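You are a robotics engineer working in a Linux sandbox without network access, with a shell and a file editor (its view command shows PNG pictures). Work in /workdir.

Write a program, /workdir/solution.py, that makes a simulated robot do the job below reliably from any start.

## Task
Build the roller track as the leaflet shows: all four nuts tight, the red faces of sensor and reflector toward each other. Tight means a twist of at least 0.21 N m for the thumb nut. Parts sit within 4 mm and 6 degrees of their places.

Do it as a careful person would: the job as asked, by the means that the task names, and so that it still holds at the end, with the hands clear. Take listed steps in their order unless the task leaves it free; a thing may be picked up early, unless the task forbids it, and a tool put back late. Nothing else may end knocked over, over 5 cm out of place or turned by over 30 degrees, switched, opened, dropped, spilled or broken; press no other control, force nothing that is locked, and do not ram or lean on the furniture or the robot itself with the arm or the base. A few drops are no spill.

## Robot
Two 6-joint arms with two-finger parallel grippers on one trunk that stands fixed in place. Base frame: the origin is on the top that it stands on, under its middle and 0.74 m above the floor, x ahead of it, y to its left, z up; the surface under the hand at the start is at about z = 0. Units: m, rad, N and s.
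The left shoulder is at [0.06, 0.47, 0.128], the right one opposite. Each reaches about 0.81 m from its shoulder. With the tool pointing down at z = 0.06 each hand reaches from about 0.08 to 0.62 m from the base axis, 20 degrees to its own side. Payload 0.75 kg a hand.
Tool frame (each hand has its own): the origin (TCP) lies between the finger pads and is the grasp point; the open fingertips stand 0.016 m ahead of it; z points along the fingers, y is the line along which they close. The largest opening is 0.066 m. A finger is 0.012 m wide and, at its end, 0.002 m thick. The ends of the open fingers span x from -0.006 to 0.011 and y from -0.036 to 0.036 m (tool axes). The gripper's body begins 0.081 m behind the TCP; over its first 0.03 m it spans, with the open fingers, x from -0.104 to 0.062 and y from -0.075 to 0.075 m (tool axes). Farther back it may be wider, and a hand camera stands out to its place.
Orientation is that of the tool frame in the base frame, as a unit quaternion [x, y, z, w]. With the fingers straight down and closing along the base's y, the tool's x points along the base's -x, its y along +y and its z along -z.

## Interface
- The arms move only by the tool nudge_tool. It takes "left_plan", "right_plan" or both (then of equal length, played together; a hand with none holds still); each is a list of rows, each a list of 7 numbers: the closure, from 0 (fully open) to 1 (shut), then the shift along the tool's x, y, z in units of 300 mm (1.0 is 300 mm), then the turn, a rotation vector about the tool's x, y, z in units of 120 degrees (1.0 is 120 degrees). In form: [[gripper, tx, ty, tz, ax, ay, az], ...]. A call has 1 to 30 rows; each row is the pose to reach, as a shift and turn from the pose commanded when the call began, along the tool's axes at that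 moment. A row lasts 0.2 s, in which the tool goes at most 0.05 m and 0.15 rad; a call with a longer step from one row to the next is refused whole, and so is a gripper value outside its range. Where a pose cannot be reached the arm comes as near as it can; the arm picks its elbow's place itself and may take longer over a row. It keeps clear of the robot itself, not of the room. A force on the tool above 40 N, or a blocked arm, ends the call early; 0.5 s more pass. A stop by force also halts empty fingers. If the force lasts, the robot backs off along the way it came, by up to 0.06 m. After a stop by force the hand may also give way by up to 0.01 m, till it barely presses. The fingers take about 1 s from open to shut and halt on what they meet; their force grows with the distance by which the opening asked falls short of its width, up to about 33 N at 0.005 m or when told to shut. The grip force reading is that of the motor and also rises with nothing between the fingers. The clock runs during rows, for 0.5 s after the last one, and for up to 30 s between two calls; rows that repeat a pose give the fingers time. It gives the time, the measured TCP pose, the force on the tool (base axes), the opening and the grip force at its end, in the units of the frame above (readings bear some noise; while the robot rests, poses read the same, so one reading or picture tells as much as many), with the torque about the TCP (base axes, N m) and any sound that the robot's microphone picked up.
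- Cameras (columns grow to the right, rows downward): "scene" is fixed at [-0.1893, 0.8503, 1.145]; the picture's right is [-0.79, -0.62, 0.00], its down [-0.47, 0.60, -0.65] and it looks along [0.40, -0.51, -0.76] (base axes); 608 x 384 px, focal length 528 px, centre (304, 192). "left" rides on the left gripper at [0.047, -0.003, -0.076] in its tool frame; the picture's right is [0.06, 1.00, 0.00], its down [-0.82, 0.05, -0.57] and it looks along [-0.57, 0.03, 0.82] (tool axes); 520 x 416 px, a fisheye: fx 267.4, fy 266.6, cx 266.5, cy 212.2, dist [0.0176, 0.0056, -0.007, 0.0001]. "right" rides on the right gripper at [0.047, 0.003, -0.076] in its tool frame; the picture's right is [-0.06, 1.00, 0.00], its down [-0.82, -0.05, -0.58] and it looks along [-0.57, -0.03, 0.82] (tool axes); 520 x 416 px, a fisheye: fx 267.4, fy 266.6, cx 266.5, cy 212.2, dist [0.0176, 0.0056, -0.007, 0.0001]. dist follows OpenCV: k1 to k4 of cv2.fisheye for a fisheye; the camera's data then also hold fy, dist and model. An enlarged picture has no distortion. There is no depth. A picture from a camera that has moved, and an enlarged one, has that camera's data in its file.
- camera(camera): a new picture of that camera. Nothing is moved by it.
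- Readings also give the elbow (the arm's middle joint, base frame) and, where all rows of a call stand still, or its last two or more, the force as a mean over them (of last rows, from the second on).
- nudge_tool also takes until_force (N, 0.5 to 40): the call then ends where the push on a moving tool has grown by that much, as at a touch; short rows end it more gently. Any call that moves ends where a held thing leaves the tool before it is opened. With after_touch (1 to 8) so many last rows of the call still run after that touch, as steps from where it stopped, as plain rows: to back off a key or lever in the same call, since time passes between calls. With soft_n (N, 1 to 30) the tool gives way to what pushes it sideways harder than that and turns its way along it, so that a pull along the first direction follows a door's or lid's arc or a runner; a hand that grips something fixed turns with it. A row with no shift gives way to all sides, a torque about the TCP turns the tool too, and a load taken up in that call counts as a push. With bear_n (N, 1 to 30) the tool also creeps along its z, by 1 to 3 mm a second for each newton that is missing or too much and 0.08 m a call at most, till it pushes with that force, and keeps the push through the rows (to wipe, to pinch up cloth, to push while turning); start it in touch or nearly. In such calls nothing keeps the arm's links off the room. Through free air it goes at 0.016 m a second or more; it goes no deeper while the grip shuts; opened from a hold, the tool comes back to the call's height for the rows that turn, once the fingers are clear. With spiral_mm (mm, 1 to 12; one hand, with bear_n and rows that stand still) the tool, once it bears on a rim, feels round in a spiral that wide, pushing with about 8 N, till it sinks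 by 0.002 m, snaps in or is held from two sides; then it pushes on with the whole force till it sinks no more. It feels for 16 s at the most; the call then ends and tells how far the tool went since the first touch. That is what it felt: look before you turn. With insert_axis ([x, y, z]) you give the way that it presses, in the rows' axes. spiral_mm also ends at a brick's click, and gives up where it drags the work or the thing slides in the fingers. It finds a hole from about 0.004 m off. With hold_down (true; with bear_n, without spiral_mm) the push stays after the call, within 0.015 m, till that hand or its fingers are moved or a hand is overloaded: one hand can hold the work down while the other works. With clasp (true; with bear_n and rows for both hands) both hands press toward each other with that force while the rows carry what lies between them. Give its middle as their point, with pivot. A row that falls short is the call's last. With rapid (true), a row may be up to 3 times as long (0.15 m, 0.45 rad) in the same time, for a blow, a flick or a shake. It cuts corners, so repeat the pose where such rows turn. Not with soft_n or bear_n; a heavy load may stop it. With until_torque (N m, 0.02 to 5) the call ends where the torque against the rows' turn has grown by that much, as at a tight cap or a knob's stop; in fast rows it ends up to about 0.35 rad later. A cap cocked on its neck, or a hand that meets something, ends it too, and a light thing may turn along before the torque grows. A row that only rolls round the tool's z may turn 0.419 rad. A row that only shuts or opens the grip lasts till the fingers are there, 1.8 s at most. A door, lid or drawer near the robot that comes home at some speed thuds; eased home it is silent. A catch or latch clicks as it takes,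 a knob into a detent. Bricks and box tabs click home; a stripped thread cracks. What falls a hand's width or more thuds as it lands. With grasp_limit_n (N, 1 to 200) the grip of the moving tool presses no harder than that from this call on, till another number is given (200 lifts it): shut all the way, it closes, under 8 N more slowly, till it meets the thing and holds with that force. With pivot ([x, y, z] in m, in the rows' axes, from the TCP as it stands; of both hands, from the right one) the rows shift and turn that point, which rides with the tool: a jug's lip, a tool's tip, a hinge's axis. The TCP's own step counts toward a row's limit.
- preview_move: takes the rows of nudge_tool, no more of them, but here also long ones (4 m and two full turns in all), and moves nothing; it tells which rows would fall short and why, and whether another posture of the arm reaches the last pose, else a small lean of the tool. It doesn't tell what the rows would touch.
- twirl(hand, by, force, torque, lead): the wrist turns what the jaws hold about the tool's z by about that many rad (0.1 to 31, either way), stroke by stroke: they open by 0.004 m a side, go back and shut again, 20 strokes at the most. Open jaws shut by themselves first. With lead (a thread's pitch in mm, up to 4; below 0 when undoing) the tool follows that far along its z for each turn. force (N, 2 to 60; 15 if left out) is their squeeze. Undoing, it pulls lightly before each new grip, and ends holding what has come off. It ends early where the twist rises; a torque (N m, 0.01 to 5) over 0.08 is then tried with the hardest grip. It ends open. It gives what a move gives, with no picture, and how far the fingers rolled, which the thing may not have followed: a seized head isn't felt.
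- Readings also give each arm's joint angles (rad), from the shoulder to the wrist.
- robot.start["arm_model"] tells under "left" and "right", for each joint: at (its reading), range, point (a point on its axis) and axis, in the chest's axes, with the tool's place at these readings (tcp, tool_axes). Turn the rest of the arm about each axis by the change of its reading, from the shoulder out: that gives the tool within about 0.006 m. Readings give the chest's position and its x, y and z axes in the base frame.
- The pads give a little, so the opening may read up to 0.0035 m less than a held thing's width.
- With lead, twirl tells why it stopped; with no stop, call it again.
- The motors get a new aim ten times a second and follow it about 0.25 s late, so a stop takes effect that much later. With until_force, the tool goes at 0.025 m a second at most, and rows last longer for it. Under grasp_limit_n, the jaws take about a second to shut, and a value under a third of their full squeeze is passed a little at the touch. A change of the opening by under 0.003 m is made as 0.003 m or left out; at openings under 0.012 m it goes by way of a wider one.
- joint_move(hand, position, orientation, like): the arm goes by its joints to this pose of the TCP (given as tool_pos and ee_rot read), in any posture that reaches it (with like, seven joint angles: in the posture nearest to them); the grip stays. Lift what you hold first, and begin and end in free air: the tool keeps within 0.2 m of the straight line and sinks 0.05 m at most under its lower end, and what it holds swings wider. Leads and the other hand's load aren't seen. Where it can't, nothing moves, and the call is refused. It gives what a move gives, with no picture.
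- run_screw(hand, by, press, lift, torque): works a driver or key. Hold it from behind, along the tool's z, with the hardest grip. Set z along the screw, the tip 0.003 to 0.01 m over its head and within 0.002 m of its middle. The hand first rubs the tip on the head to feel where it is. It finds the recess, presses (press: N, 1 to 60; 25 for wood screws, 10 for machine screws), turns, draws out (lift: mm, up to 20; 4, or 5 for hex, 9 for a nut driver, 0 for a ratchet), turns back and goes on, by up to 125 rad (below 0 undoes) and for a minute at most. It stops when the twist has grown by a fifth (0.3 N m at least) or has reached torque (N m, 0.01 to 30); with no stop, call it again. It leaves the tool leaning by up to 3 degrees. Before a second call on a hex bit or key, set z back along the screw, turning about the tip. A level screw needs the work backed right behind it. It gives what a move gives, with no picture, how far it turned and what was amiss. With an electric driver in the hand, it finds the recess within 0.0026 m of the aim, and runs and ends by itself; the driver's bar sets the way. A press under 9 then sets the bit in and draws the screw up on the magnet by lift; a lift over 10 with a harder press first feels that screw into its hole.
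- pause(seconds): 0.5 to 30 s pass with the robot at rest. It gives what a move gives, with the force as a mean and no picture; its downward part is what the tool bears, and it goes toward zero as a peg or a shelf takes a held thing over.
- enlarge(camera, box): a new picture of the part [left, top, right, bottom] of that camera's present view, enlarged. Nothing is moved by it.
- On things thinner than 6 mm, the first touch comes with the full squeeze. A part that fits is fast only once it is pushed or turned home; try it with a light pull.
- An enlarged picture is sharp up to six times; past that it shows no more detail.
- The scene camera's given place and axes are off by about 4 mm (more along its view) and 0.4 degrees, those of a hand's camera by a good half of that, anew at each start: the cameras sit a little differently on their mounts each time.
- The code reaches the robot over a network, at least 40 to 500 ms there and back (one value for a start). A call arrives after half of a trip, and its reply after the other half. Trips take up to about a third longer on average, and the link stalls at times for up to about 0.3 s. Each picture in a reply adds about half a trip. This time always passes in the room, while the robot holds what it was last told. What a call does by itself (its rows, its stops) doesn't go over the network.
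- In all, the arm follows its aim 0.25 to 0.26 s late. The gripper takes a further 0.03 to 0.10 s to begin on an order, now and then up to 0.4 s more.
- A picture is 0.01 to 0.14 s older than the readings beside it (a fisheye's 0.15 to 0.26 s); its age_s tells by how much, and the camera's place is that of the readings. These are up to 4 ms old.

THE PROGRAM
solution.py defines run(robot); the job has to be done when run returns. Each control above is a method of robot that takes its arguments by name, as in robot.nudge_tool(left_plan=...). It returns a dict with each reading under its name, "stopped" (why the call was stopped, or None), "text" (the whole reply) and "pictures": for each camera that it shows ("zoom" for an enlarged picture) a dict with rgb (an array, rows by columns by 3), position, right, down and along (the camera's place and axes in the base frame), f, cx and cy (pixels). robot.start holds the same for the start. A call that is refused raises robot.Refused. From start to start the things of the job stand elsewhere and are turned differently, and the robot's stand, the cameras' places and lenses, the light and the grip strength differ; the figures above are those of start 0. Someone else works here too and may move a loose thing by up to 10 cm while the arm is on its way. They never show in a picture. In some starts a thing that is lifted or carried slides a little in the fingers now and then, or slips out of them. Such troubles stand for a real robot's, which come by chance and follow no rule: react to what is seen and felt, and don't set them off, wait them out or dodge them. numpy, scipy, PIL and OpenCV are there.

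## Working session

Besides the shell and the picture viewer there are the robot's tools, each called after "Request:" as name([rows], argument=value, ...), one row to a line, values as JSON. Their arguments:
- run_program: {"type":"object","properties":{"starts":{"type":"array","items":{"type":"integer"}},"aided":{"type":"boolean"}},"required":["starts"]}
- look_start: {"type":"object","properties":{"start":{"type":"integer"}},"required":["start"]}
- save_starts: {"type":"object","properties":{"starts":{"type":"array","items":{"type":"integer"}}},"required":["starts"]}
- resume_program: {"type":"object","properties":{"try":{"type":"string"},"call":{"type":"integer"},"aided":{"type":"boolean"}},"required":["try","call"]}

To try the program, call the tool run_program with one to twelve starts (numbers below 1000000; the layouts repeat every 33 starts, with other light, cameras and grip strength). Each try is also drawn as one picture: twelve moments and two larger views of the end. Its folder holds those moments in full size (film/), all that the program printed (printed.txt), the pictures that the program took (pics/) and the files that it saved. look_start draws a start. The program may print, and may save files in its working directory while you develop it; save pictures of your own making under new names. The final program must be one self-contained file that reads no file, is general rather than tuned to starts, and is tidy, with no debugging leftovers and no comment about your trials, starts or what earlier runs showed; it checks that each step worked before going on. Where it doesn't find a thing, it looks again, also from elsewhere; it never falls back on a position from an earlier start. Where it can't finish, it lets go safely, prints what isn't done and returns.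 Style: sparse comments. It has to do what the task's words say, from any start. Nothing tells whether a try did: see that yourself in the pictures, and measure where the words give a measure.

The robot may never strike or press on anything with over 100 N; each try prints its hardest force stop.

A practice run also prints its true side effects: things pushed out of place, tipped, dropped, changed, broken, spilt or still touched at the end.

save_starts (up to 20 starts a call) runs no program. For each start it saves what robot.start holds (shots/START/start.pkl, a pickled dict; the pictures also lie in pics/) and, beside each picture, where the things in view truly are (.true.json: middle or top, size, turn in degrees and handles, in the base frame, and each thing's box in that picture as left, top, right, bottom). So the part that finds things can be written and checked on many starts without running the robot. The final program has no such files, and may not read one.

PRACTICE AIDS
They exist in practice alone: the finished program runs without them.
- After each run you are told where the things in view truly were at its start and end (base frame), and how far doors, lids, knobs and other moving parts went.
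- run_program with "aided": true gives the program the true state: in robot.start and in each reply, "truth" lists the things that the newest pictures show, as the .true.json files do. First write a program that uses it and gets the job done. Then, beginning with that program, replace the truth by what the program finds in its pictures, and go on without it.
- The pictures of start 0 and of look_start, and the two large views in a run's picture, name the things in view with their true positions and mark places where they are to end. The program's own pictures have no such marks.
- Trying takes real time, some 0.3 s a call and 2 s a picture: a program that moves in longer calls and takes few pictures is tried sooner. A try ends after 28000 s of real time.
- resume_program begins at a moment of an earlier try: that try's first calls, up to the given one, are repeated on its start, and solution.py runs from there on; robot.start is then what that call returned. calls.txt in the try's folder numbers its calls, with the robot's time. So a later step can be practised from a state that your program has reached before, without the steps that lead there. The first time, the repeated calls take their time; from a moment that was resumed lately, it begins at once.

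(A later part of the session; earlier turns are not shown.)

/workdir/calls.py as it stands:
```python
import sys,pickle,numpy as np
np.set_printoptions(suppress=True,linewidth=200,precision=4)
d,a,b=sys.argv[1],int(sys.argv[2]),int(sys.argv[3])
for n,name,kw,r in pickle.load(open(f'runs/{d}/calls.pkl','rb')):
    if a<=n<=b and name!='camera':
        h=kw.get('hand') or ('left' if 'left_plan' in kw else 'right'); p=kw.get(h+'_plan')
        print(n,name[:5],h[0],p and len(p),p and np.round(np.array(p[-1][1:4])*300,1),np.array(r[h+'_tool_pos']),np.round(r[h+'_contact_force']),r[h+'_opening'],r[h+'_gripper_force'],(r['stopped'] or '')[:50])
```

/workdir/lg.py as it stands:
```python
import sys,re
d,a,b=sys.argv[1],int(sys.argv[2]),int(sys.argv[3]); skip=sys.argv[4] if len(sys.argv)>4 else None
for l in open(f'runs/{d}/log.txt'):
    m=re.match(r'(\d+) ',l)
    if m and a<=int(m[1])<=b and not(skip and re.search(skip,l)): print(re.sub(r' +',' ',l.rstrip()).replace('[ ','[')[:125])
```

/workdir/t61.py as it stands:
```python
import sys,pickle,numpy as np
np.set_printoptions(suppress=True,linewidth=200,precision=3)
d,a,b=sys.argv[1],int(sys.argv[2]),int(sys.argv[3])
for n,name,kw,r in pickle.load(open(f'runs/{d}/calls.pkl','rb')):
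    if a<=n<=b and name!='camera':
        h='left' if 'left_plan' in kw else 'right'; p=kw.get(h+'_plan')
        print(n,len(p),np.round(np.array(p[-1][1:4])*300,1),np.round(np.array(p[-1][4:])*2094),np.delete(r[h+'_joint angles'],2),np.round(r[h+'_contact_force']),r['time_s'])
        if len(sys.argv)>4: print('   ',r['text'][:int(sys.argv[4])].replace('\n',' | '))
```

Request:
run_program(starts=[83,84,85,86,87,88,89,90,91,92,93,94])

```text
start 83: the program ran to its end; ended at 2386 s after 1072 calls; force stops 0; side effects: none; picture: runs/048_start83/film.png
truly, at the start (base frame, m): slotted rail middle [0.346, 0.266, 0.02], turned 0.0 degrees; guide strip middle [0.345, 0.391, 0.008], turned 2.0 degrees; slotted rail middle [0.49, 0.33, 0.02], turned 9.0 degrees; guide strip middle [0.39, 0.45, 0.008], turned -2.0 degrees; plain roller middle [0.323, -0.318, 0.024], turned -89.0 degrees; plain roller middle [0.323, -0.366, 0.024], turned -89.0 degrees; plain roller middle [0.322, 0.049, 0.026], turned -122.0 degrees; brake roller middle [0.409, -0.457, 0.014], turned 93.0 degrees; plain roller middle [0.357, -0.208, 0.02], turned -28.0 degrees; light sensor middle [0.615, 0.403, 0.038], turned 82.0 degrees; reflector middle [0.625, 0.468, 0.038], turned 10.0 degrees; end stop middle [0.437, 0.53, 0.031], turned 47.0 degrees; thumb nut middle [0.481, -0.251, 0.009], turned -155.0 degrees; thumb nut middle [0.476, 0.152, 0.009], turned 162.0 degrees; thumb nut middle [0.561, -0.297, 0.009], turned -76.0 degrees; thumb nut middle [0.541, -0.217, 0.009], turned -138.0 degrees
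truly, at the end (base frame, m): slotted rail middle [0.262, 0.098, 0.032], turned -90.0 degrees; guide strip middle [0.438, 0.097, 0.06], turned 90.0 degrees; slotted rail middle [0.438, 0.097, 0.032], turned 90.0 degrees; guide strip middle [0.262, 0.098, 0.06], turned 90.0 degrees; plain roller middle [0.35, 0.002, 0.042], turned -90.0 degrees; plain roller middle [0.349, 0.098, 0.042], turned 90.0 degrees; plain roller middle [0.35, 0.146, 0.042], turned -90.0 degrees; brake roller middle [0.348, 0.049, 0.042], turned 90.0 degrees; plain roller middle [0.351, 0.193, 0.042], turned -91.0 degrees; light sensor middle [0.438, -0.08, 0.05], turned -90.0 degrees; reflector middle [0.262, -0.08, 0.05], turned -89.0 degrees; end stop middle [0.35, -0.109, 0.043], turned -90.0 degrees; thumb nut middle [0.262, 0.223, 0.077], turned 103.0 degrees; thumb nut middle [0.438, 0.222, 0.077], turned 106.0 degrees; thumb nut middle [0.438, -0.028, 0.077], turned -54.0 degrees; thumb nut middle [0.262, -0.027, 0.077], turned 135.0 degrees
[] 0
calls 1072 pics 209 t 2385.5 real 2324 cpu 171

start 84: the program ran to its end; ended at 2596 s after 1239 calls; force stops 0; side effects: none; picture: runs/048_start84/film.png
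truly, at the start (base frame, m): slotted rail middle [0.255, 0.176, 0.02], turned 5.0 degrees; guide strip middle [0.356, 0.305, 0.008], turned -3.0 degrees; slotted rail middle [0.304, 0.248, 0.02], turned -6.0 degrees; guide strip middle [0.33, 0.351, 0.008], turned 0.0 degrees; plain roller middle [0.277, -0.581, 0.014], turned -94.0 degrees; plain roller middle [0.279, -0.473, 0.024], turned -90.0 degrees; plain roller middle [0.311, -0.125, 0.026], turned -74.0 degrees; brake roller middle [0.278, -0.329, 0.024], turned -90.0 degrees; plain roller middle [0.278, -0.377, 0.024], turned -90.0 degrees; light sensor middle [0.62, 0.38, 0.038], turned -143.0 degrees; reflector middle [0.537, 0.255, 0.038], turned 37.0 degrees; end stop middle [0.374, 0.426, 0.031], turned 16.0 degrees; thumb nut middle [0.424, 0.044, 0.009], turned 166.0 degrees; thumb nut middle [0.427, -0.294, 0.009], turned 93.0 degrees; thumb nut middle [0.6, -0.395, 0.009], turned 11.0 degrees; thumb nut middle [0.457, -0.35, 0.009], turned -103.0 degrees
truly, at the end (base frame, m): slotted rail middle [0.388, -0.003, 0.032], turned 90.0 degrees; guide strip middle [0.388, -0.003, 0.06], turned -90.0 degrees; slotted rail middle [0.212, -0.002, 0.032], turned 90.0 degrees; guide strip middle [0.212, -0.002, 0.06], turned -90.0 degrees; plain roller middle [0.299, 0.046, 0.042], turned -90.0 degrees; plain roller middle [0.298, -0.003, 0.042], turned -90.0 degrees; plain roller middle [0.301, 0.094, 0.042], turned -90.0 degrees; brake roller middle [0.299, -0.051, 0.042], turned -90.0 degrees; plain roller middle [0.3, -0.099, 0.042], turned -90.0 degrees; light sensor middle [0.388, -0.181, 0.05], turned -88.0 degrees; reflector middle [0.212, -0.18, 0.05], turned -90.0 degrees; end stop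 middle [0.3, -0.209, 0.043], turned -90.0 degrees; thumb nut middle [0.388, 0.122, 0.077], turned 165.0 degrees; thumb nut middle [0.212, -0.127, 0.077], turned -47.0 degrees; thumb nut middle [0.212, 0.122, 0.077], turned -114.0 degrees; thumb nut middle [0.388, -0.128, 0.077], turned -105.0 degrees
[] 1
calls 1239 pics 219 t 2595.7 real 2421 cpu 172

start 85: the program ran to its end; ended at 200 s after 99 calls; force stops 2, the hardest at 40 N; side effects: rt rail1 is still touched; picture: runs/048_start85/film.png
truly, at the start (base frame, m): slotted rail middle [0.352, 0.135, 0.02], turned 1.0 degrees; guide strip middle [0.418, 0.388, 0.008], turned 1.0 degrees; slotted rail middle [0.162, 0.245, 0.02], turned -27.0 degrees; guide strip middle [0.585, 0.314, 0.008], turned 170.0 degrees; plain roller middle [0.294, -0.461, 0.024], turned -92.0 degrees; plain roller middle [0.292, -0.509, 0.024], turned -92.0 degrees; plain roller middle [0.342, -0.184, 0.026], turned -126.0 degrees; brake roller middle [0.345, -0.616, 0.014], turned -122.0 degrees; plain roller middle [0.296, -0.413, 0.024], turned -92.0 degrees; light sensor middle [0.42, 0.202, 0.038], turned 81.0 degrees; reflector middle [0.641, 0.192, 0.038], turned 41.0 degrees; end stop middle [0.372, 0.295, 0.031], turned -112.0 degrees; thumb nut middle [0.439, -0.42, 0.009], turned 149.0 degrees; thumb nut middle [0.492, -0.617, 0.009], turned 137.0 degrees; thumb nut middle [0.66, -0.378, 0.009], turned -31.0 degrees; thumb nut middle [0.567, -0.486, 0.009], turned 44.0 degrees
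truly, at the end (base frame, m): slotted rail middle [0.352, 0.135, 0.02], turned 1.0 degrees; guide strip middle [0.418, 0.388, 0.008], turned 1.0 degrees; slotted rail middle [0.298, 0.411, 0.242], turned -80.0 degrees; guide strip middle [0.585, 0.314, 0.008], turned 170.0 degrees; plain roller middle [0.294, -0.461, 0.024], turned -92.0 degrees; plain roller middle [0.292, -0.509, 0.024], turned -92.0 degrees; plain roller middle [0.146, -0.004, 0.014], turned -179.0 degrees; brake roller middle [0.345, -0.616, 0.014], turned -122.0 degrees; plain roller middle [0.296, -0.413, 0.024], turned -92.0 degrees; light sensor middle [0.42, 0.202, 0.038], turned 81.0 degrees; end stop middle [0.372, 0.295, 0.031], turned -112.0 degrees; thumb nut middle [0.439, -0.42, 0.009], turned 149.0 degrees; thumb nut middle [0.492, -0.617, 0.009], turned 137.0 degrees; thumb nut middle [0.66, -0.378, 0.009], turned -31.0 degrees; thumb nut middle [0.567, -0.486, 0.009], turned 44.0 degrees; lip balm tub middle [0.284, 0.478, 0.042], turned -99.0 degrees
EXC TypeError("unsupported operand type(s) for *: 'float' and 'NoneType'")
While clearing up: the left arm was stopped: stopped in row 4 (left hand): the force on the tool passed its limit at 40 N (the readings are from after the stop); the commanded pose is now the measured one
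['far rail', 'near rail', 'roller 1', 'roller 2', 'roller 3', 'roller 4', 'roller 5', 'far strip', 'near strip', 'nut 1', 'nut 2', 'nut 3', 'nut 4', 'end stop', 'sensor', 'reflector'] 0
calls 99 pics 36 t 200.2 real 294 cpu 37

start 86: the program ran to its end; ended at 2821 s after 1156 calls; force stops 0; side effects: none; picture: runs/048_start86/film.png
truly, at the start (base frame, m): slotted rail middle [0.371, 0.231, 0.02], turned -11.0 degrees; guide strip middle [0.613, 0.456, 0.008], turned 101.0 degrees; slotted rail middle [0.276, 0.332, 0.02], turned -166.0 degrees; guide strip middle [0.38, 0.401, 0.008], turned 0.0 degrees; plain roller middle [0.306, -0.353, 0.024], turned -97.0 degrees; plain roller middle [0.38, -0.043, 0.026], turned -61.0 degrees; plain roller middle [0.324, -0.21, 0.024], turned -97.0 degrees; brake roller middle [0.257, -0.515, 0.014], turned 74.0 degrees; plain roller middle [0.312, -0.305, 0.024], turned -97.0 degrees; light sensor middle [0.518, 0.477, 0.038], turned -24.0 degrees; reflector middle [0.393, 0.504, 0.038], turned -148.0 degrees; end stop middle [0.29, 0.452, 0.031], turned -81.0 degrees; thumb nut middle [0.469, -0.22, 0.009], turned 107.0 degrees; thumb nut middle [0.497, -0.316, 0.009], turned -162.0 degrees; thumb nut middle [0.675, -0.322, 0.009], turned 106.0 degrees; thumb nut middle [0.567, -0.366, 0.009], turned -29.0 degrees
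truly, at the end (base frame, m): slotted rail middle [0.262, 0.047, 0.032], turned -90.0 degrees; guide strip middle [0.262, 0.047, 0.06], turned 90.0 degrees; slotted rail middle [0.438, 0.048, 0.032], turned -90.0 degrees; guide strip middle [0.438, 0.047, 0.06], turned 90.0 degrees; plain roller middle [0.349, -0.048, 0.042], turned -90.0 degrees; plain roller middle [0.35, 0.144, 0.042], turned -90.0 degrees; plain roller middle [0.35, 0.095, 0.042], turned 90.0 degrees; brake roller middle [0.35, 0.0, 0.042], turned 90.0 degrees; plain roller middle [0.349, 0.048, 0.042], turned 90.0 degrees; light sensor middle [0.438, -0.131, 0.05], turned -90.0 degrees; reflector middle [0.262, -0.131, 0.05], turned -90.0 degrees; end stop middle [0.35, -0.159, 0.043], turned -90.0 degrees; thumb nut middle [0.438, 0.173, 0.077], turned 48.0 degrees; thumb nut middle [0.262, 0.173, 0.077], turned 164.0 degrees; thumb nut middle [0.262, -0.077, 0.077], turned 133.0 degrees; thumb nut middle [0.438, -0.078, 0.077], turned 73.0 degrees
[] 1
calls 1156 pics 225 t 2821.0 real 2552 cpu 228

start 87: the program ran to its end; ended at 2919 s after 1139 calls; force stops 1, the hardest at 50 N; side effects: none; picture: runs/048_start87/film.png
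truly, at the start (base frame, m): slotted rail middle [0.594, 0.26, 0.02], turned 65.0 degrees; guide strip middle [0.24, 0.186, 0.008], turned 173.0 degrees; slotted rail middle [0.284, 0.046, 0.02], turned 29.0 degrees; guide strip middle [0.342, 0.311, 0.008], turned -178.0 degrees; plain roller middle [0.304, -0.289, 0.026], turned -149.0 degrees; plain roller middle [0.183, -0.659, 0.018], turned -88.0 degrees; plain roller middle [0.32, -0.465, 0.024], turned -114.0 degrees; brake roller middle [0.406, -0.167, 0.026], turned 4.0 degrees; plain roller middle [0.281, -0.553, 0.024], turned -114.0 degrees; light sensor middle [0.498, 0.096, 0.038], turned 4.0 degrees; reflector middle [0.457, 0.205, 0.038], turned 145.0 degrees; end stop middle [0.238, 0.25, 0.031], turned -77.0 degrees; thumb nut middle [0.466, -0.485, 0.009], turned 25.0 degrees; thumb nut middle [0.622, -0.515, 0.009], turned -52.0 degrees; thumb nut middle [0.558, -0.534, 0.009], turned -152.0 degrees; thumb nut middle [0.531, -0.649, 0.009], turned 158.0 degrees
truly, at the end (base frame, m): slotted rail middle [0.262, -0.152, 0.032], turned -90.0 degrees; guide strip middle [0.439, -0.152, 0.06], turned 90.0 degrees; slotted rail middle [0.439, -0.152, 0.032], turned 90.0 degrees; guide strip middle [0.262, -0.153, 0.06], turned 90.0 degrees; plain roller middle [0.35, -0.249, 0.042], turned 90.0 degrees; plain roller middle [0.35, -0.152, 0.042], turned -90.0 degrees; plain roller middle [0.349, -0.056, 0.042], turned -90.0 degrees; brake roller middle [0.35, -0.201, 0.042], turned -90.0 degrees; plain roller middle [0.349, -0.104, 0.042], turned 90.0 degrees; light sensor middle [0.439, -0.33, 0.05], turned -90.0 degrees; reflector middle [0.262, -0.331, 0.05], turned -89.0 degrees; end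 stop middle [0.351, -0.359, 0.043], turned -90.0 degrees; thumb nut middle [0.438, -0.277, 0.077], turned -17.0 degrees; thumb nut middle [0.262, -0.277, 0.077], turned -45.0 degrees; thumb nut middle [0.438, -0.027, 0.077], turned -45.0 degrees; thumb nut middle [0.262, -0.027, 0.077], turned -105.0 degrees
[] 1
calls 1139 pics 212 t 2918.8 real 2553 cpu 210

start 88: the program ran to its end; ended at 2465 s after 1153 calls; force stops 0; side effects: none; picture: runs/048_start88/film.png
truly, at the start (base frame, m): slotted rail middle [0.372, 0.287, 0.02], turned 171.0 degrees; guide strip middle [0.381, 0.413, 0.008], turned -179.0 degrees; slotted rail middle [0.383, 0.358, 0.02], turned -4.0 degrees; guide strip middle [0.423, 0.462, 0.008], turned -4.0 degrees; plain roller middle [0.381, -0.246, 0.02], turned -5.0 degrees; plain roller middle [0.333, -0.374, 0.024], turned -90.0 degrees; plain roller middle [0.482, -0.093, 0.014], turned -3.0 degrees; brake roller middle [0.368, -0.462, 0.014], turned -73.0 degrees; plain roller middle [0.345, 0.037, 0.026], turned 108.0 degrees; light sensor middle [0.479, 0.211, 0.038], turned 129.0 degrees; reflector middle [0.168, 0.562, 0.038], turned -92.0 degrees; end stop middle [0.647, 0.52, 0.031], turned -59.0 degrees; thumb nut middle [0.562, -0.392, 0.009], turned -96.0 degrees; thumb nut middle [0.197, -0.104, 0.009], turned 171.0 degrees; thumb nut middle [0.482, -0.235, 0.009], turned -21.0 degrees; roller cradle middle [0.333, -0.278, 0.014], turned -90.0 degrees
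truly, at the end (base frame, m): slotted rail middle [0.262, 0.097, 0.032], turned 90.0 degrees; guide strip middle [0.262, 0.097, 0.06], turned 90.0 degrees; slotted rail middle [0.438, 0.097, 0.032], turned 90.0 degrees; guide strip middle [0.438, 0.097, 0.06], turned 90.0 degrees; plain roller middle [0.35, 0.097, 0.042], turned -90.0 degrees; plain roller middle [0.352, 0.145, 0.042], turned 90.0 degrees; plain roller middle [0.349, 0.001, 0.042], turned -90.0 degrees; brake roller middle [0.35, 0.049, 0.042], turned -90.0 degrees; plain roller middle [0.351, 0.194, 0.042], turned 90.0 degrees; light sensor middle [0.438, -0.081, 0.05], turned -90.0 degrees; reflector middle [0.262, -0.08, 0.05], turned -91.0 degrees; end stop middle [0.35, -0.11, 0.043], turned -90.0 degrees; thumb nut middle [0.262, -0.028, 0.077], turned -50.0 degrees; thumb nut middle [0.262, 0.223, 0.077], turned -15.0 degrees; thumb nut middle [0.438, 0.222, 0.077], turned -104.0 degrees; thumb nut middle [0.438, -0.028, 0.077], turned 4.0 degrees
[] 1
calls 1153 pics 216 t 2465.1 real 2405 cpu 204

start 89: the program ran to its end; ended at 2842 s after 1403 calls; force stops 0; side effects: none; picture: runs/048_start89/film.png
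truly, at the start (base frame, m): slotted rail middle [0.387, 0.16, 0.02], turned -1.0 degrees; guide strip middle [0.163, 0.254, 0.008], turned -161.0 degrees; slotted rail middle [0.455, 0.209, 0.02], turned 5.0 degrees; guide strip middle [0.524, 0.45, 0.008], turned 98.0 degrees; plain roller middle [0.333, -0.536, 0.02], turned 52.0 degrees; plain roller middle [0.557, -0.528, 0.014], turned -71.0 degrees; plain roller middle [0.318, -0.291, 0.024], turned -117.0 degrees; brake roller middle [0.345, -0.085, 0.026], turned 115.0 degrees; plain roller middle [0.333, -0.428, 0.024], turned -90.0 degrees; light sensor middle [0.446, 0.295, 0.038], turned -73.0 degrees; reflector middle [0.459, 0.357, 0.038], turned -85.0 degrees; end stop middle [0.337, 0.378, 0.031], turned 112.0 degrees; thumb nut middle [0.491, -0.431, 0.009], turned -37.0 degrees; thumb nut middle [0.482, -0.074, 0.009], turned 32.0 degrees; thumb nut middle [0.495, -0.265, 0.009], turned 99.0 degrees; thumb nut middle [0.555, -0.411, 0.009], turned 121.0 degrees
truly, at the end (base frame, m): slotted rail middle [0.438, -0.053, 0.032], turned -90.0 degrees; guide strip middle [0.262, -0.053, 0.06], turned -90.0 degrees; slotted rail middle [0.262, -0.053, 0.032], turned -90.0 degrees; guide strip middle [0.438, -0.053, 0.06], turned -90.0 degrees; plain roller middle [0.348, -0.053, 0.042], turned 90.0 degrees; plain roller middle [0.348, -0.004, 0.042], turned -90.0 degrees; plain roller middle [0.35, -0.148, 0.042], turned -90.0 degrees; brake roller middle [0.35, -0.1, 0.042], turned 90.0 degrees; plain roller middle [0.349, 0.043, 0.042], turned -90.0 degrees; light sensor middle [0.438, -0.231, 0.05], turned -90.0 degrees; reflector middle [0.262, -0.23, 0.05], turned -90.0 degrees; end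 stop middle [0.35, -0.259, 0.043], turned 90.0 degrees; thumb nut middle [0.438, -0.177, 0.077], turned 11.0 degrees; thumb nut middle [0.438, 0.073, 0.077], turned 37.0 degrees; thumb nut middle [0.262, -0.177, 0.077], turned 13.0 degrees; thumb nut middle [0.262, 0.073, 0.077], turned 134.0 degrees
[] 3
calls 1403 pics 285 t 2842.1 real 2652 cpu 344

start 90: the program ran to its end; ended at 2458 s after 1142 calls; force stops 0; side effects: none; picture: runs/048_start90/film.png
truly, at the start (base frame, m): slotted rail middle [0.258, 0.214, 0.02], turned 20.0 degrees; guide strip middle [0.38, 0.349, 0.008], turned 0.0 degrees; slotted rail middle [0.341, 0.309, 0.02], turned 2.0 degrees; guide strip middle [0.341, 0.422, 0.008], turned 1.0 degrees; plain roller middle [0.134, -0.132, 0.014], turned -160.0 degrees; plain roller middle [0.291, -0.493, 0.018], turned -145.0 degrees; plain roller middle [0.309, -0.249, 0.024], turned -89.0 degrees; brake roller middle [0.31, -0.297, 0.024], turned -89.0 degrees; plain roller middle [0.346, -0.07, 0.026], turned -9.0 degrees; light sensor middle [0.58, 0.417, 0.038], turned -17.0 degrees; reflector middle [0.515, 0.571, 0.038], turned 168.0 degrees; end stop middle [0.35, 0.489, 0.031], turned -80.0 degrees; thumb nut middle [0.482, -0.039, 0.009], turned 147.0 degrees; thumb nut middle [0.495, -0.309, 0.009], turned -180.0 degrees; thumb nut middle [0.68, -0.266, 0.009], turned 129.0 degrees; thumb nut middle [0.659, -0.391, 0.009], turned -115.0 degrees
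truly, at the end (base frame, m): slotted rail middle [0.262, 0.047, 0.032], turned -90.0 degrees; guide strip middle [0.262, 0.047, 0.06], turned -90.0 degrees; slotted rail middle [0.438, 0.047, 0.032], turned 90.0 degrees; guide strip middle [0.438, 0.047, 0.06], turned 90.0 degrees; plain roller middle [0.351, 0.095, 0.042], turned -90.0 degrees; plain roller middle [0.349, -0.049, 0.042], turned 90.0 degrees; plain roller middle [0.35, 0.048, 0.042], turned 90.0 degrees; brake roller middle [0.348, -0.001, 0.042], turned -90.0 degrees; plain roller middle [0.35, 0.143, 0.042], turned -90.0 degrees; light sensor middle [0.438, -0.131, 0.05], turned -89.0 degrees; reflector middle [0.262, -0.13, 0.05], turned -90.0 degrees; end stop middle [0.35, -0.159, 0.043], turned -90.0 degrees; thumb nut middle [0.438, 0.173, 0.077], turned -164.0 degrees; thumb nut middle [0.438, -0.077, 0.077], turned -106.0 degrees; thumb nut middle [0.262, -0.077, 0.077], turned 76.0 degrees; thumb nut middle [0.262, 0.173, 0.077], turned 163.0 degrees
[] 0
calls 1142 pics 224 t 2457.9 real 2358 cpu 205

start 91: the program ran to its end; ended at 2425 s after 1264 calls; force stops 0; side effects: none; picture: runs/048_start91/film.png
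truly, at the start (base frame, m): slotted rail middle [0.386, 0.154, 0.02], turned -2.0 degrees; guide strip middle [0.38, 0.249, 0.008], turned 0.0 degrees; slotted rail middle [0.373, 0.2, 0.02], turned 2.0 degrees; guide strip middle [0.624, 0.282, 0.008], turned -74.0 degrees; plain roller middle [0.185, -0.245, 0.014], turned 46.0 degrees; plain roller middle [0.333, -0.524, 0.024], turned -90.0 degrees; plain roller middle [0.392, -0.061, 0.026], turned -161.0 degrees; brake roller middle [0.333, -0.38, 0.024], turned -90.0 degrees; plain roller middle [0.333, -0.428, 0.024], turned -90.0 degrees; light sensor middle [0.399, 0.303, 0.038], turned 175.0 degrees; reflector middle [0.541, 0.348, 0.038], turned -122.0 degrees; end stop middle [0.172, 0.283, 0.031], turned 140.0 degrees; thumb nut middle [0.581, -0.578, 0.009], turned -143.0 degrees; thumb nut middle [0.544, -0.43, 0.009], turned -96.0 degrees; thumb nut middle [0.484, -0.492, 0.009], turned -108.0 degrees; thumb nut middle [0.349, -0.598, 0.009], turned -178.0 degrees
truly, at the end (base frame, m): slotted rail middle [0.438, -0.052, 0.032], turned -90.0 degrees; guide strip middle [0.438, -0.053, 0.06], turned 90.0 degrees; slotted rail middle [0.262, -0.053, 0.032], turned 90.0 degrees; guide strip middle [0.262, -0.053, 0.06], turned -90.0 degrees; plain roller middle [0.35, -0.148, 0.042], turned -90.0 degrees; plain roller middle [0.349, -0.004, 0.042], turned -90.0 degrees; plain roller middle [0.35, 0.043, 0.042], turned -90.0 degrees; brake roller middle [0.349, -0.1, 0.042], turned -90.0 degrees; plain roller middle [0.349, -0.052, 0.042], turned -90.0 degrees; light sensor middle [0.438, -0.23, 0.05], turned -90.0 degrees; reflector middle [0.262, -0.231, 0.05], turned -89.0 degrees; end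 stop middle [0.35, -0.259, 0.043], turned 90.0 degrees; thumb nut middle [0.262, -0.178, 0.077], turned -105.0 degrees; thumb nut middle [0.438, 0.073, 0.077], turned -81.0 degrees; thumb nut middle [0.438, -0.177, 0.077], turned -106.0 degrees; thumb nut middle [0.262, 0.072, 0.077], turned -101.0 degrees
[] 2
calls 1264 pics 219 t 2425.3 real 2408 cpu 201

start 92: the program ran to its end; ended at 2531 s after 1153 calls; force stops 0; side effects: none; picture: runs/048_start92/film.png
truly, at the start (base frame, m): slotted rail middle [0.301, 0.172, 0.02], turned -5.0 degrees; guide strip middle [0.33, 0.299, 0.008], turned 0.0 degrees; slotted rail middle [0.295, 0.254, 0.02], turned 3.0 degrees; guide strip middle [0.32, 0.339, 0.008], turned 2.0 degrees; plain roller middle [0.264, -0.412, 0.024], turned -84.0 degrees; plain roller middle [0.213, -0.57, 0.014], turned -89.0 degrees; plain roller middle [0.158, -0.241, 0.015], turned -90.0 degrees; brake roller middle [0.502, -0.52, 0.014], turned -109.0 degrees; plain roller middle [0.292, -0.065, 0.026], turned -159.0 degrees; light sensor middle [0.496, 0.499, 0.038], turned -145.0 degrees; reflector middle [0.574, 0.268, 0.038], turned 114.0 degrees; end stop middle [0.337, 0.413, 0.031], turned -87.0 degrees; thumb nut middle [0.424, -0.108, 0.009], turned -92.0 degrees; thumb nut middle [0.424, -0.194, 0.009], turned -103.0 degrees; thumb nut middle [0.552, -0.355, 0.009], turned -108.0 degrees; thumb nut middle [0.438, -0.301, 0.009], turned 90.0 degrees
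truly, at the end (base frame, m): slotted rail middle [0.212, -0.003, 0.032], turned 90.0 degrees; guide strip middle [0.212, -0.003, 0.06], turned -90.0 degrees; slotted rail middle [0.388, -0.003, 0.032], turned 90.0 degrees; guide strip middle [0.388, -0.003, 0.06], turned 90.0 degrees; plain roller middle [0.3, 0.046, 0.042], turned -90.0 degrees; plain roller middle [0.302, -0.098, 0.042], turned -90.0 degrees; plain roller middle [0.3, -0.003, 0.042], turned -90.0 degrees; brake roller middle [0.3, -0.051, 0.042], turned -90.0 degrees; plain roller middle [0.301, 0.093, 0.042], turned 90.0 degrees; light sensor middle [0.388, -0.18, 0.05], turned -90.0 degrees; reflector middle [0.212, -0.18, 0.05], turned -90.0 degrees; end stop middle [0.3, -0.209, 0.043], turned -89.0 degrees; thumb nut middle [0.388, 0.123, 0.077], turned 165.0 degrees; thumb nut middle [0.212, -0.127, 0.077], turned 133.0 degrees; thumb nut middle [0.212, 0.123, 0.077], turned 135.0 degrees; thumb nut middle [0.388, -0.127, 0.077], turned -44.0 degrees
[] 0
calls 1153 pics 219 t 2531.0 real 2385 cpu 179

start 93: the program ran to its end; ended at 2351 s after 1071 calls; force stops 0; side effects: none; picture: runs/048_start93/film.png
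truly, at the start (base frame, m): slotted rail middle [0.38, 0.195, 0.02], turned 0.0 degrees; guide strip middle [0.398, 0.306, 0.008], turned -1.0 degrees; slotted rail middle [0.329, 0.258, 0.02], turned 178.0 degrees; guide strip middle [0.383, 0.358, 0.008], turned -4.0 degrees; plain roller middle [0.292, -0.403, 0.024], turned -91.0 degrees; plain roller middle [0.279, -0.561, 0.014], turned 65.0 degrees; plain roller middle [0.249, 0.036, 0.026], turned -33.0 degrees; brake roller middle [0.362, -0.04, 0.026], turned -11.0 degrees; plain roller middle [0.293, -0.355, 0.024], turned -91.0 degrees; light sensor middle [0.117, 0.047, 0.038], turned 135.0 degrees; reflector middle [0.543, 0.43, 0.038], turned 7.0 degrees; end stop middle [0.269, 0.451, 0.031], turned -76.0 degrees; thumb nut middle [0.426, -0.248, 0.009], turned 0.0 degrees; thumb nut middle [0.572, -0.519, 0.009], turned 133.0 degrees; thumb nut middle [0.51, -0.523, 0.009], turned 34.0 degrees; thumb nut middle [0.417, -0.508, 0.009], turned 81.0 degrees
truly, at the end (base frame, m): slotted rail middle [0.262, -0.003, 0.032], turned -90.0 degrees; guide strip middle [0.262, -0.002, 0.06], turned -90.0 degrees; slotted rail middle [0.438, -0.003, 0.032], turned 90.0 degrees; guide strip middle [0.438, -0.003, 0.06], turned 90.0 degrees; plain roller middle [0.35, 0.046, 0.042], turned -90.0 degrees; plain roller middle [0.351, -0.098, 0.042], turned -90.0 degrees; plain roller middle [0.349, 0.093, 0.042], turned 90.0 degrees; brake roller middle [0.35, -0.051, 0.042], turned -90.0 degrees; plain roller middle [0.348, -0.003, 0.042], turned -90.0 degrees; light sensor middle [0.438, -0.181, 0.05], turned -90.0 degrees; reflector middle [0.262, -0.181, 0.05], turned -89.0 degrees; end stop middle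 [0.35, -0.21, 0.043], turned -90.0 degrees; thumb nut middle [0.262, -0.127, 0.077], turned -106.0 degrees; thumb nut middle [0.262, 0.123, 0.077], turned 13.0 degrees; thumb nut middle [0.438, -0.127, 0.077], turned 14.0 degrees; thumb nut middle [0.438, 0.122, 0.077], turned 74.0 degrees
[] 0
calls 1071 pics 207 t 2350.6 real 2325 cpu 189

start 94: the program ran to its end; ended at 2807 s after 1292 calls; force stops 0; side effects: none; picture: runs/048_start94/film.png
truly, at the start (base frame, m): slotted rail middle [0.511, 0.307, 0.02], turned 179.0 degrees; guide strip middle [0.478, 0.4, 0.008], turned -1.0 degrees; slotted rail middle [0.173, -0.005, 0.02], turned -66.0 degrees; guide strip middle [0.369, 0.466, 0.008], turned -9.0 degrees; plain roller middle [0.319, -0.319, 0.024], turned -91.0 degrees; plain roller middle [0.278, -0.46, 0.014], turned 64.0 degrees; plain roller middle [0.322, -0.175, 0.024], turned -91.0 degrees; brake roller middle [0.415, 0.005, 0.026], turned -39.0 degrees; plain roller middle [0.32, -0.271, 0.024], turned -91.0 degrees; light sensor middle [0.46, 0.535, 0.038], turned 70.0 degrees; reflector middle [0.539, 0.546, 0.038], turned -105.0 degrees; end stop middle [0.2, 0.294, 0.031], turned 83.0 degrees; thumb nut middle [0.535, -0.187, 0.009], turned 42.0 degrees; thumb nut middle [0.567, -0.337, 0.009], turned -47.0 degrees; thumb nut middle [0.603, -0.232, 0.009], turned 63.0 degrees; thumb nut middle [0.461, -0.333, 0.009], turned 54.0 degrees
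truly, at the end (base frame, m): slotted rail middle [0.262, 0.097, 0.032], turned 90.0 degrees; guide strip middle [0.438, 0.097, 0.06], turned 90.0 degrees; slotted rail middle [0.438, 0.097, 0.032], turned -90.0 degrees; guide strip middle [0.262, 0.098, 0.06], turned -90.0 degrees; plain roller middle [0.351, 0.193, 0.042], turned -90.0 degrees; plain roller middle [0.35, 0.002, 0.042], turned 90.0 degrees; plain roller middle [0.35, 0.097, 0.042], turned -90.0 degrees; brake roller middle [0.349, 0.05, 0.042], turned 90.0 degrees; plain roller middle [0.351, 0.146, 0.042], turned 90.0 degrees; light sensor middle [0.438, -0.081, 0.05], turned -90.0 degrees; reflector middle [0.262, -0.08, 0.05], turned -90.0 degrees; end stop middle [0.35, -0.109, 0.043], turned -90.0 degrees; thumb nut middle [0.438, -0.027, 0.077], turned 71.0 degrees; thumb nut middle [0.262, 0.222, 0.077], turned -122.0 degrees; thumb nut middle [0.262, -0.028, 0.077], turned 12.0 degrees; thumb nut middle [0.438, 0.223, 0.077], turned -19.0 degrees
[] 2
calls 1292 pics 233 t 2807.2 real 2624 cpu 239
```

```bash
cd /workdir; tail -40 runs/048_start85/log.txt | cut -c1-220; python calls.py 048_start85 84 99 | cut -c1-200; grep FAILED runs/048*/log.txt | cut -c1-200; grep -n "! " runs/048_start87/log.txt | grep -v torque | cut -c1-200
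```

```text
55 found roller 0 [ 0.346 -0.181  0.025] 0.65 [ 0. -0.]
55 found roller 0 [ 0.296 -0.501  0.023] 0.6 [-0. -0.]
55 parts 16
55 == right roller -> [ 0.156 -0.001] 0.7 tilt 0
57 refine roller 60 0.58 0.74 [ 0.6 -0.3 -0.3 -0.   5.6 -1.6]
60 refine roller 89 0.56 0.68 [0.1 0.6 0.4 0.1 0.2 0.5]
60   joint [-0.1 -0.  -0.1  0.   1.4  0.5] 11.3
63 grip [-1.5  1.1  1.1 -5.   1.2  1.8] [-1.4  1.   1.3 -4.4  1.3  1.8] 0.027
66 in hand roller 75 0.83  [ 0.1 -0.7  0.7  0.   0.1 -0.3]
68 in hand roller 74 0.82  [ 0.3 -0.4  0.2  0.  -1.3 -0.5]
70 in hand roller 73 0.65  [ 0.4 -0.1  0.1  0.  -0.8 -7.3]
75 == left rail -> far rail 3.0 tilt 35
78 refine rail 124 0.79 0.79 [-1.2  0.9  1.3  0.   1.3  1.3]
81 refine rail 162 0.63 0.63 [ 0.8  0.1 -0.2  0.2 -0.8 -3.1]
81   joint [-0.   0.  -0.   0.2  0.1  0.9] -0.4
84 grip [-0.8 -0.7 -0.7  0.4 -4.   7.9] [-0.6 -0.7 -0.7  0.9 -3.3  6.4] 0.0178
87 in hand rail 141 0.7  [-0.  -0.   0.4  3.   5.   2.8]
89 ! nudge_tool stopped in row 3 (left hand): the force on the tool passed its limit at 40 N (the readings are from after the stop); the commanded pose is now the measured one
90 in hand rail 143 0.82 SLID [-2.6  0.  -6.   5.8  3.3 -1.7]
90   plate 102 0.96 [-0.2 -0.2 -0. ]
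90   worked [-1.3 -1.3  8.6 -1.2  1.2  3.6] [-6.2  6.4 -3.8]
92 in hand rail 139 0.86  [ 1.3  0.1  0.6 -4.1  6.3  2.6]
92   plate 101 0.96 [-0.  -0.3  0.1]
92   worked [ 1.1  0.5 -6.   1.1  0.9 -5.3] [ 19.9 -21.4  -3.4]
92   above [  1.    0.3 -13.    1.    0.8 -12. ]
92 line 2215, in carry_out
    self.insert(move)
    ~~~~~~~~~~~^^^^^^
  File "solution.py", line 2075, in insert
    if self.enter(move, shift(x / 1000, y / 1000) @ exp6(-np.mean(drifts, axis=0)), drifts, seat.mouth == PIN_TOP and i % 3 > 0):
       ~~~~~~~~~~^^^^^^^^^^^^^^^^^^^^^^^^^^^^^^^^^^^^^^^^^^^^^^^^^^^^^^^^^^^^^^^^^^^^^^^^^^^^^^^^^^^^^^^^^^^^^^^^^^^^^^^^^^^^^^^
  File "solution.py", line 2020, in enter
    if arm.creep(*target(z)):
       ~~~~~~~~~^^^^^^^^^^^^
  File "solution.py", line 266, in creep
    change = self.sense * nnls(J * self.sense, J @ (goal - self.aim))[0]
                               ~~^~~~~~~~~~~~
TypeError: unsupported operand type(s) for *: 'float' and 'NoneType'

97 ! nudge_tool stopped in row 4 (left hand): the force on the tool passed its limit at 40 N (the readings are from after the stop); the commanded pose is now the measured one
84 nudge l 2 [0. 0. 0.] [0.1648 0.2612 0.0258] [ 0. -1.  5.] 0.0178 28.3 
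85 nudge l 4 [-24.1  -3.2 -36.1] [0.1619 0.2636 0.0595] [ -1.  -2. -13.] 0.0178 27.9 
86 nudge l 6 [-35.4  -5.1 -63.9] [0.1553 0.2611 0.1311] [  2.  -3. -12.] 0.0178 28.2 
88 nudge l 18 [-334.5 -152.8  193.9] [ 0.4435 -0.0411  0.1437] [-17.  17.  -8.] 0.0178 28.5 
89 nudge l 3 [-5.6 -6.  -5.4] [ 0.4416 -0.0407  0.1212] [-6.  6. -4.] 0.0178 28.2 stopped in row 3 (left hand): the force on the too
91 nudge l 5 [ 1.4  1.2 -3.4] [ 0.4415 -0.0392  0.1089] [ 20. -21.  -3.] 0.0178 27.7 
93 nudge l 4 [-11.7  -0.7 -14.2] [ 0.4402 -0.0388  0.1206] [ 5. -6. -9.] 0.0178 28.3 
94 nudge l 4 [-6.6 -1.9 -9.6] [ 0.4393 -0.038   0.1373] [-6.  5. -9.] 0.0178 28.0 
95 nudge l 4 [  0.3  -7.8 -13.6] [ 0.4337 -0.0311  0.1433] [ 21. -18.  -4.] 0.0178 27.9 
96 nudge l 4 [4.  1.4 8.1] [ 0.4323 -0.031   0.1521] [-16.  16.  -8.] 0.0178 27.6 
97 nudge l 18 [ 263.5 -277.5 -127.9] [ 0.4033 -0.0278  0.1167] [-8.  8. -7.] 0.0178 28.3 stopped in row 4 (left hand): the force on the too
98 nudge l 19 [ 328.1  -98.3 -318.8] [0.297  0.4065 0.2577] [10. -2. -0.] 0.0178 28.2 
99 nudge r 17 [-11.2  42.6  -2.7] [ 0.2995 -0.4185  0.2597] [-6. -2. -6.] 0.0659 0.0 
runs/048_start84/log.txt:542 FAILED the nut is not where it should be
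runs/048_start86/log.txt:379 FAILED the strip is not where it should be
runs/048_start87/log.txt:446 FAILED a pose is out of the right arm's reach
runs/048_start88/log.txt:190 FAILED the roller is not where it should be
runs/048_start89/log.txt:258 FAILED the roller is not where it should be
runs/048_start89/log.txt:450 FAILED the right arm fell short
runs/048_start89/log.txt:552 FAILED the strip is not where it should be
runs/048_start91/log.txt:809 FAILED the nut is not where it should be
runs/048_start91/log.txt:844 FAILED a pose is out of the right arm's reach
runs/048_start94/log.txt:355 FAILED the strip is not where it should be
runs/048_start94/log.txt:378 FAILED the strip lies on another side than it seemed
37:78 ! nudge_tool stopped in row 1 (right hand): the force on the tool passed its limit at 50 N (the readings are from after the stop); the commanded pose is now the measured one
```

```bash
cd /workdir && python t61.py 048_start85 86 97 | cut -c1-200; echo; python lg.py 048_start87 55 100 | cut -c1-200 | grep -v found | grep -v candid; python calls.py 048_start87 72 84 | cut -c1-160;  python t61.py 048_start87 75 80 | cut -c1-200
```

```text
86 6 [-35.4  -5.1 -63.9] [28. 12. 23.] [ 1.569 -0.574  2.524 -0.588  1.028  1.415] [  2.  -3. -12.] 173.7
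88 18 [-334.5 -152.8  193.9] [671. -58. 934.] [ 0.785  0.791  0.756  0.508  1.196 -0.864] [-17.  17.  -8.] 178.5
89 3 [-5.6 -6.  -5.4] [-18. -31.  13.] [ 0.787  0.789  0.831  0.52   1.134 -0.901] [-6.  6. -4.] 179.9
91 5 [ 1.4  1.2 -3.4] [-24. -31.  -2.] [ 0.785  0.771  0.913  0.548  1.063 -0.939] [ 20. -21.  -3.] 183.5
93 4 [-11.7  -0.7 -14.2] [4. 1. 7.] [ 0.784  0.77   0.873  0.536  1.11  -0.909] [ 5. -6. -9.] 185.6
94 4 [-6.6 -1.9 -9.6] [10.  7. -7.] [ 0.784  0.77   0.815  0.524  1.169 -0.876] [-6.  5. -9.] 187.1
95 4 [  0.3  -7.8 -13.6] [ 14.  16. -10.] [ 0.782  0.745  0.836  0.52   1.199 -0.866] [ 21. -18.  -4.] 188.6
96 4 [4.  1.4 8.1] [ 28.  31. -14.] [ 0.782  0.761  0.773  0.515  1.26  -0.838] [-16.  16.  -8.] 190.1
97 18 [ 263.5 -277.5 -127.9] [-677.   12. -922.] [ 0.833  0.735  0.901  0.445  1.234 -0.7  ] [-8.  8. -7.] 191.6

55 face sensor 0 -1.2
55 face reflector 0 2.89
59 parts 16
59 == right brake roller -> [0.177 -0.249] 0.7 tilt 0
62 refine brake roller 94 0.95 0.95 [0.6 0.2 -1. 0. -7.8 6.9]
65 refine brake roller 89 0.92 0.92 [-0.6 0.1 0.7 0. 1.9 -0.2]
65 joint [0.1 -0. -0. 0. 0.4 0.2] 11.6
68 grip [0.5 0.1 0.6 1.5 -6.3 1.6] [0.8 0.4 1.7 -0.6 -4.7 -0.1] 0.0271
71 in hand brake roller 72 0.79 SLID [-0.5 -0.9 3.2 0. 81.3 -1.7]
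73 in hand brake roller 71 0.81 [0.1 0.3 -0.4 -0. 1.9 0.1]
75 in hand brake roller 71 0.73 [-0.1 0.3 -0.4 0. 1.7 1.7]
78 ! nudge_tool stopped in row 1 (right hand): the force on the tool passed its limit at 50 N (the readings are from after th
80 == right roller -> [0.093 -0.165] 0.7 tilt 0
82 refine roller 60 0.67 0.77 [1.2 -0.5 -0.4 -0. 3.3 6.2]
84 refine roller 89 0.45 0.69 [-0.4 0.2 0.7 0. 5.1 -4.2]
84 joint [0. -0. 0. 0. 1.1 0.3] 11.8
87 grip [-0. 0.5 -1.7 1.6 -0.7 -3.3] [0. 0.8 -1.1 -1.7 -0.6 -3.1] 0.0271
90 in hand roller 75 0.72 [0.2 -0.6 0.6 0. -8.9 -11.4]
92 in hand roller 74 0.71 [1.7 -1.3 0.1 0. -14.3 -13.8]
94 in hand roller 75 0.51 [-0.5 -0.5 -2.3 0. 52.7 -8.1]
99 == right rail -> far rail 0.4 tilt 16
72 nudge r 10 [ 52.1 238.8  -0.6] [ 0.1847 -0.2744  0.131 ] [4. 8. 1.] 0.0256 33.3 
74 nudge r 7 [  2.6  11.  106. ] [ 0.1804 -0.2772  0.03  ] [0. 1. 4.] 0.0256 33.0 
76 nudge r 6 [-0.6  1.8 15.7] [ 0.1791 -0.2756  0.0159] [-4. -7. 26.] 0.0254 32.9 
77 nudge r 10 [0. 0. 0.] [ 0.177  -0.2755  0.0159] [-6. -8. 28.] 0.0293 0.0 
78 nudge r 2 [0. 0. 0.] [ 0.1737 -0.2752  0.016 ] [ 2.  1. -2.] 0.0354 0.1 stopped in row 1 (right hand): the force on the to
79 nudge r 4 [ -4.3  -4.  -37.4] [ 0.1736 -0.2761  0.0492] [ 0. -0. -8.] 0.0404 0.1 
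80 nudge r 6 [ -4.4 -11.3 -82.1] [ 0.1841 -0.2781  0.132 ] [ 1.  0. -8.] 0.066 0.1 
81 nudge r 8 [  53.9 -139.5    8.9] [ 0.3249 -0.3174  0.1321] [-7. -4. -2.] 0.066 0.0 
83 nudge r 5 [-12.3   6.2  69.3] [ 0.3197 -0.3106  0.0669] [2. 0. 5.] 0.052 0.0 
76 6 [-0.6  1.8 15.7] [  3.  -3. -10.] [ 1.005 -0.173  2.56   0.028  0.675 -0.681] [-4. -7. 26.] 177.0
77 10 [0. 0. 0.] [0. 0. 0.] [ 1.012 -0.175  2.564  0.028  0.675 -0.667] [-6. -8. 28.] 180.2
78 2 [0. 0. 0.] [0. 0. 0.] [ 1.025 -0.176  2.564  0.03   0.684 -0.649] [ 2.  1. -2.] 181.4
79 4 [ -4.3  -4.  -37.4] [14. -7.  3.] [ 1.026 -0.278  2.512  0.023  0.843 -0.641] [ 0. -0. -8.] 183.2
80 6 [ -4.4 -11.3 -82.1] [12. 83.  0.] [ 1.037 -0.382  2.283 -0.047  1.236 -0.599] [ 1.  0. -8.] 185.5
```

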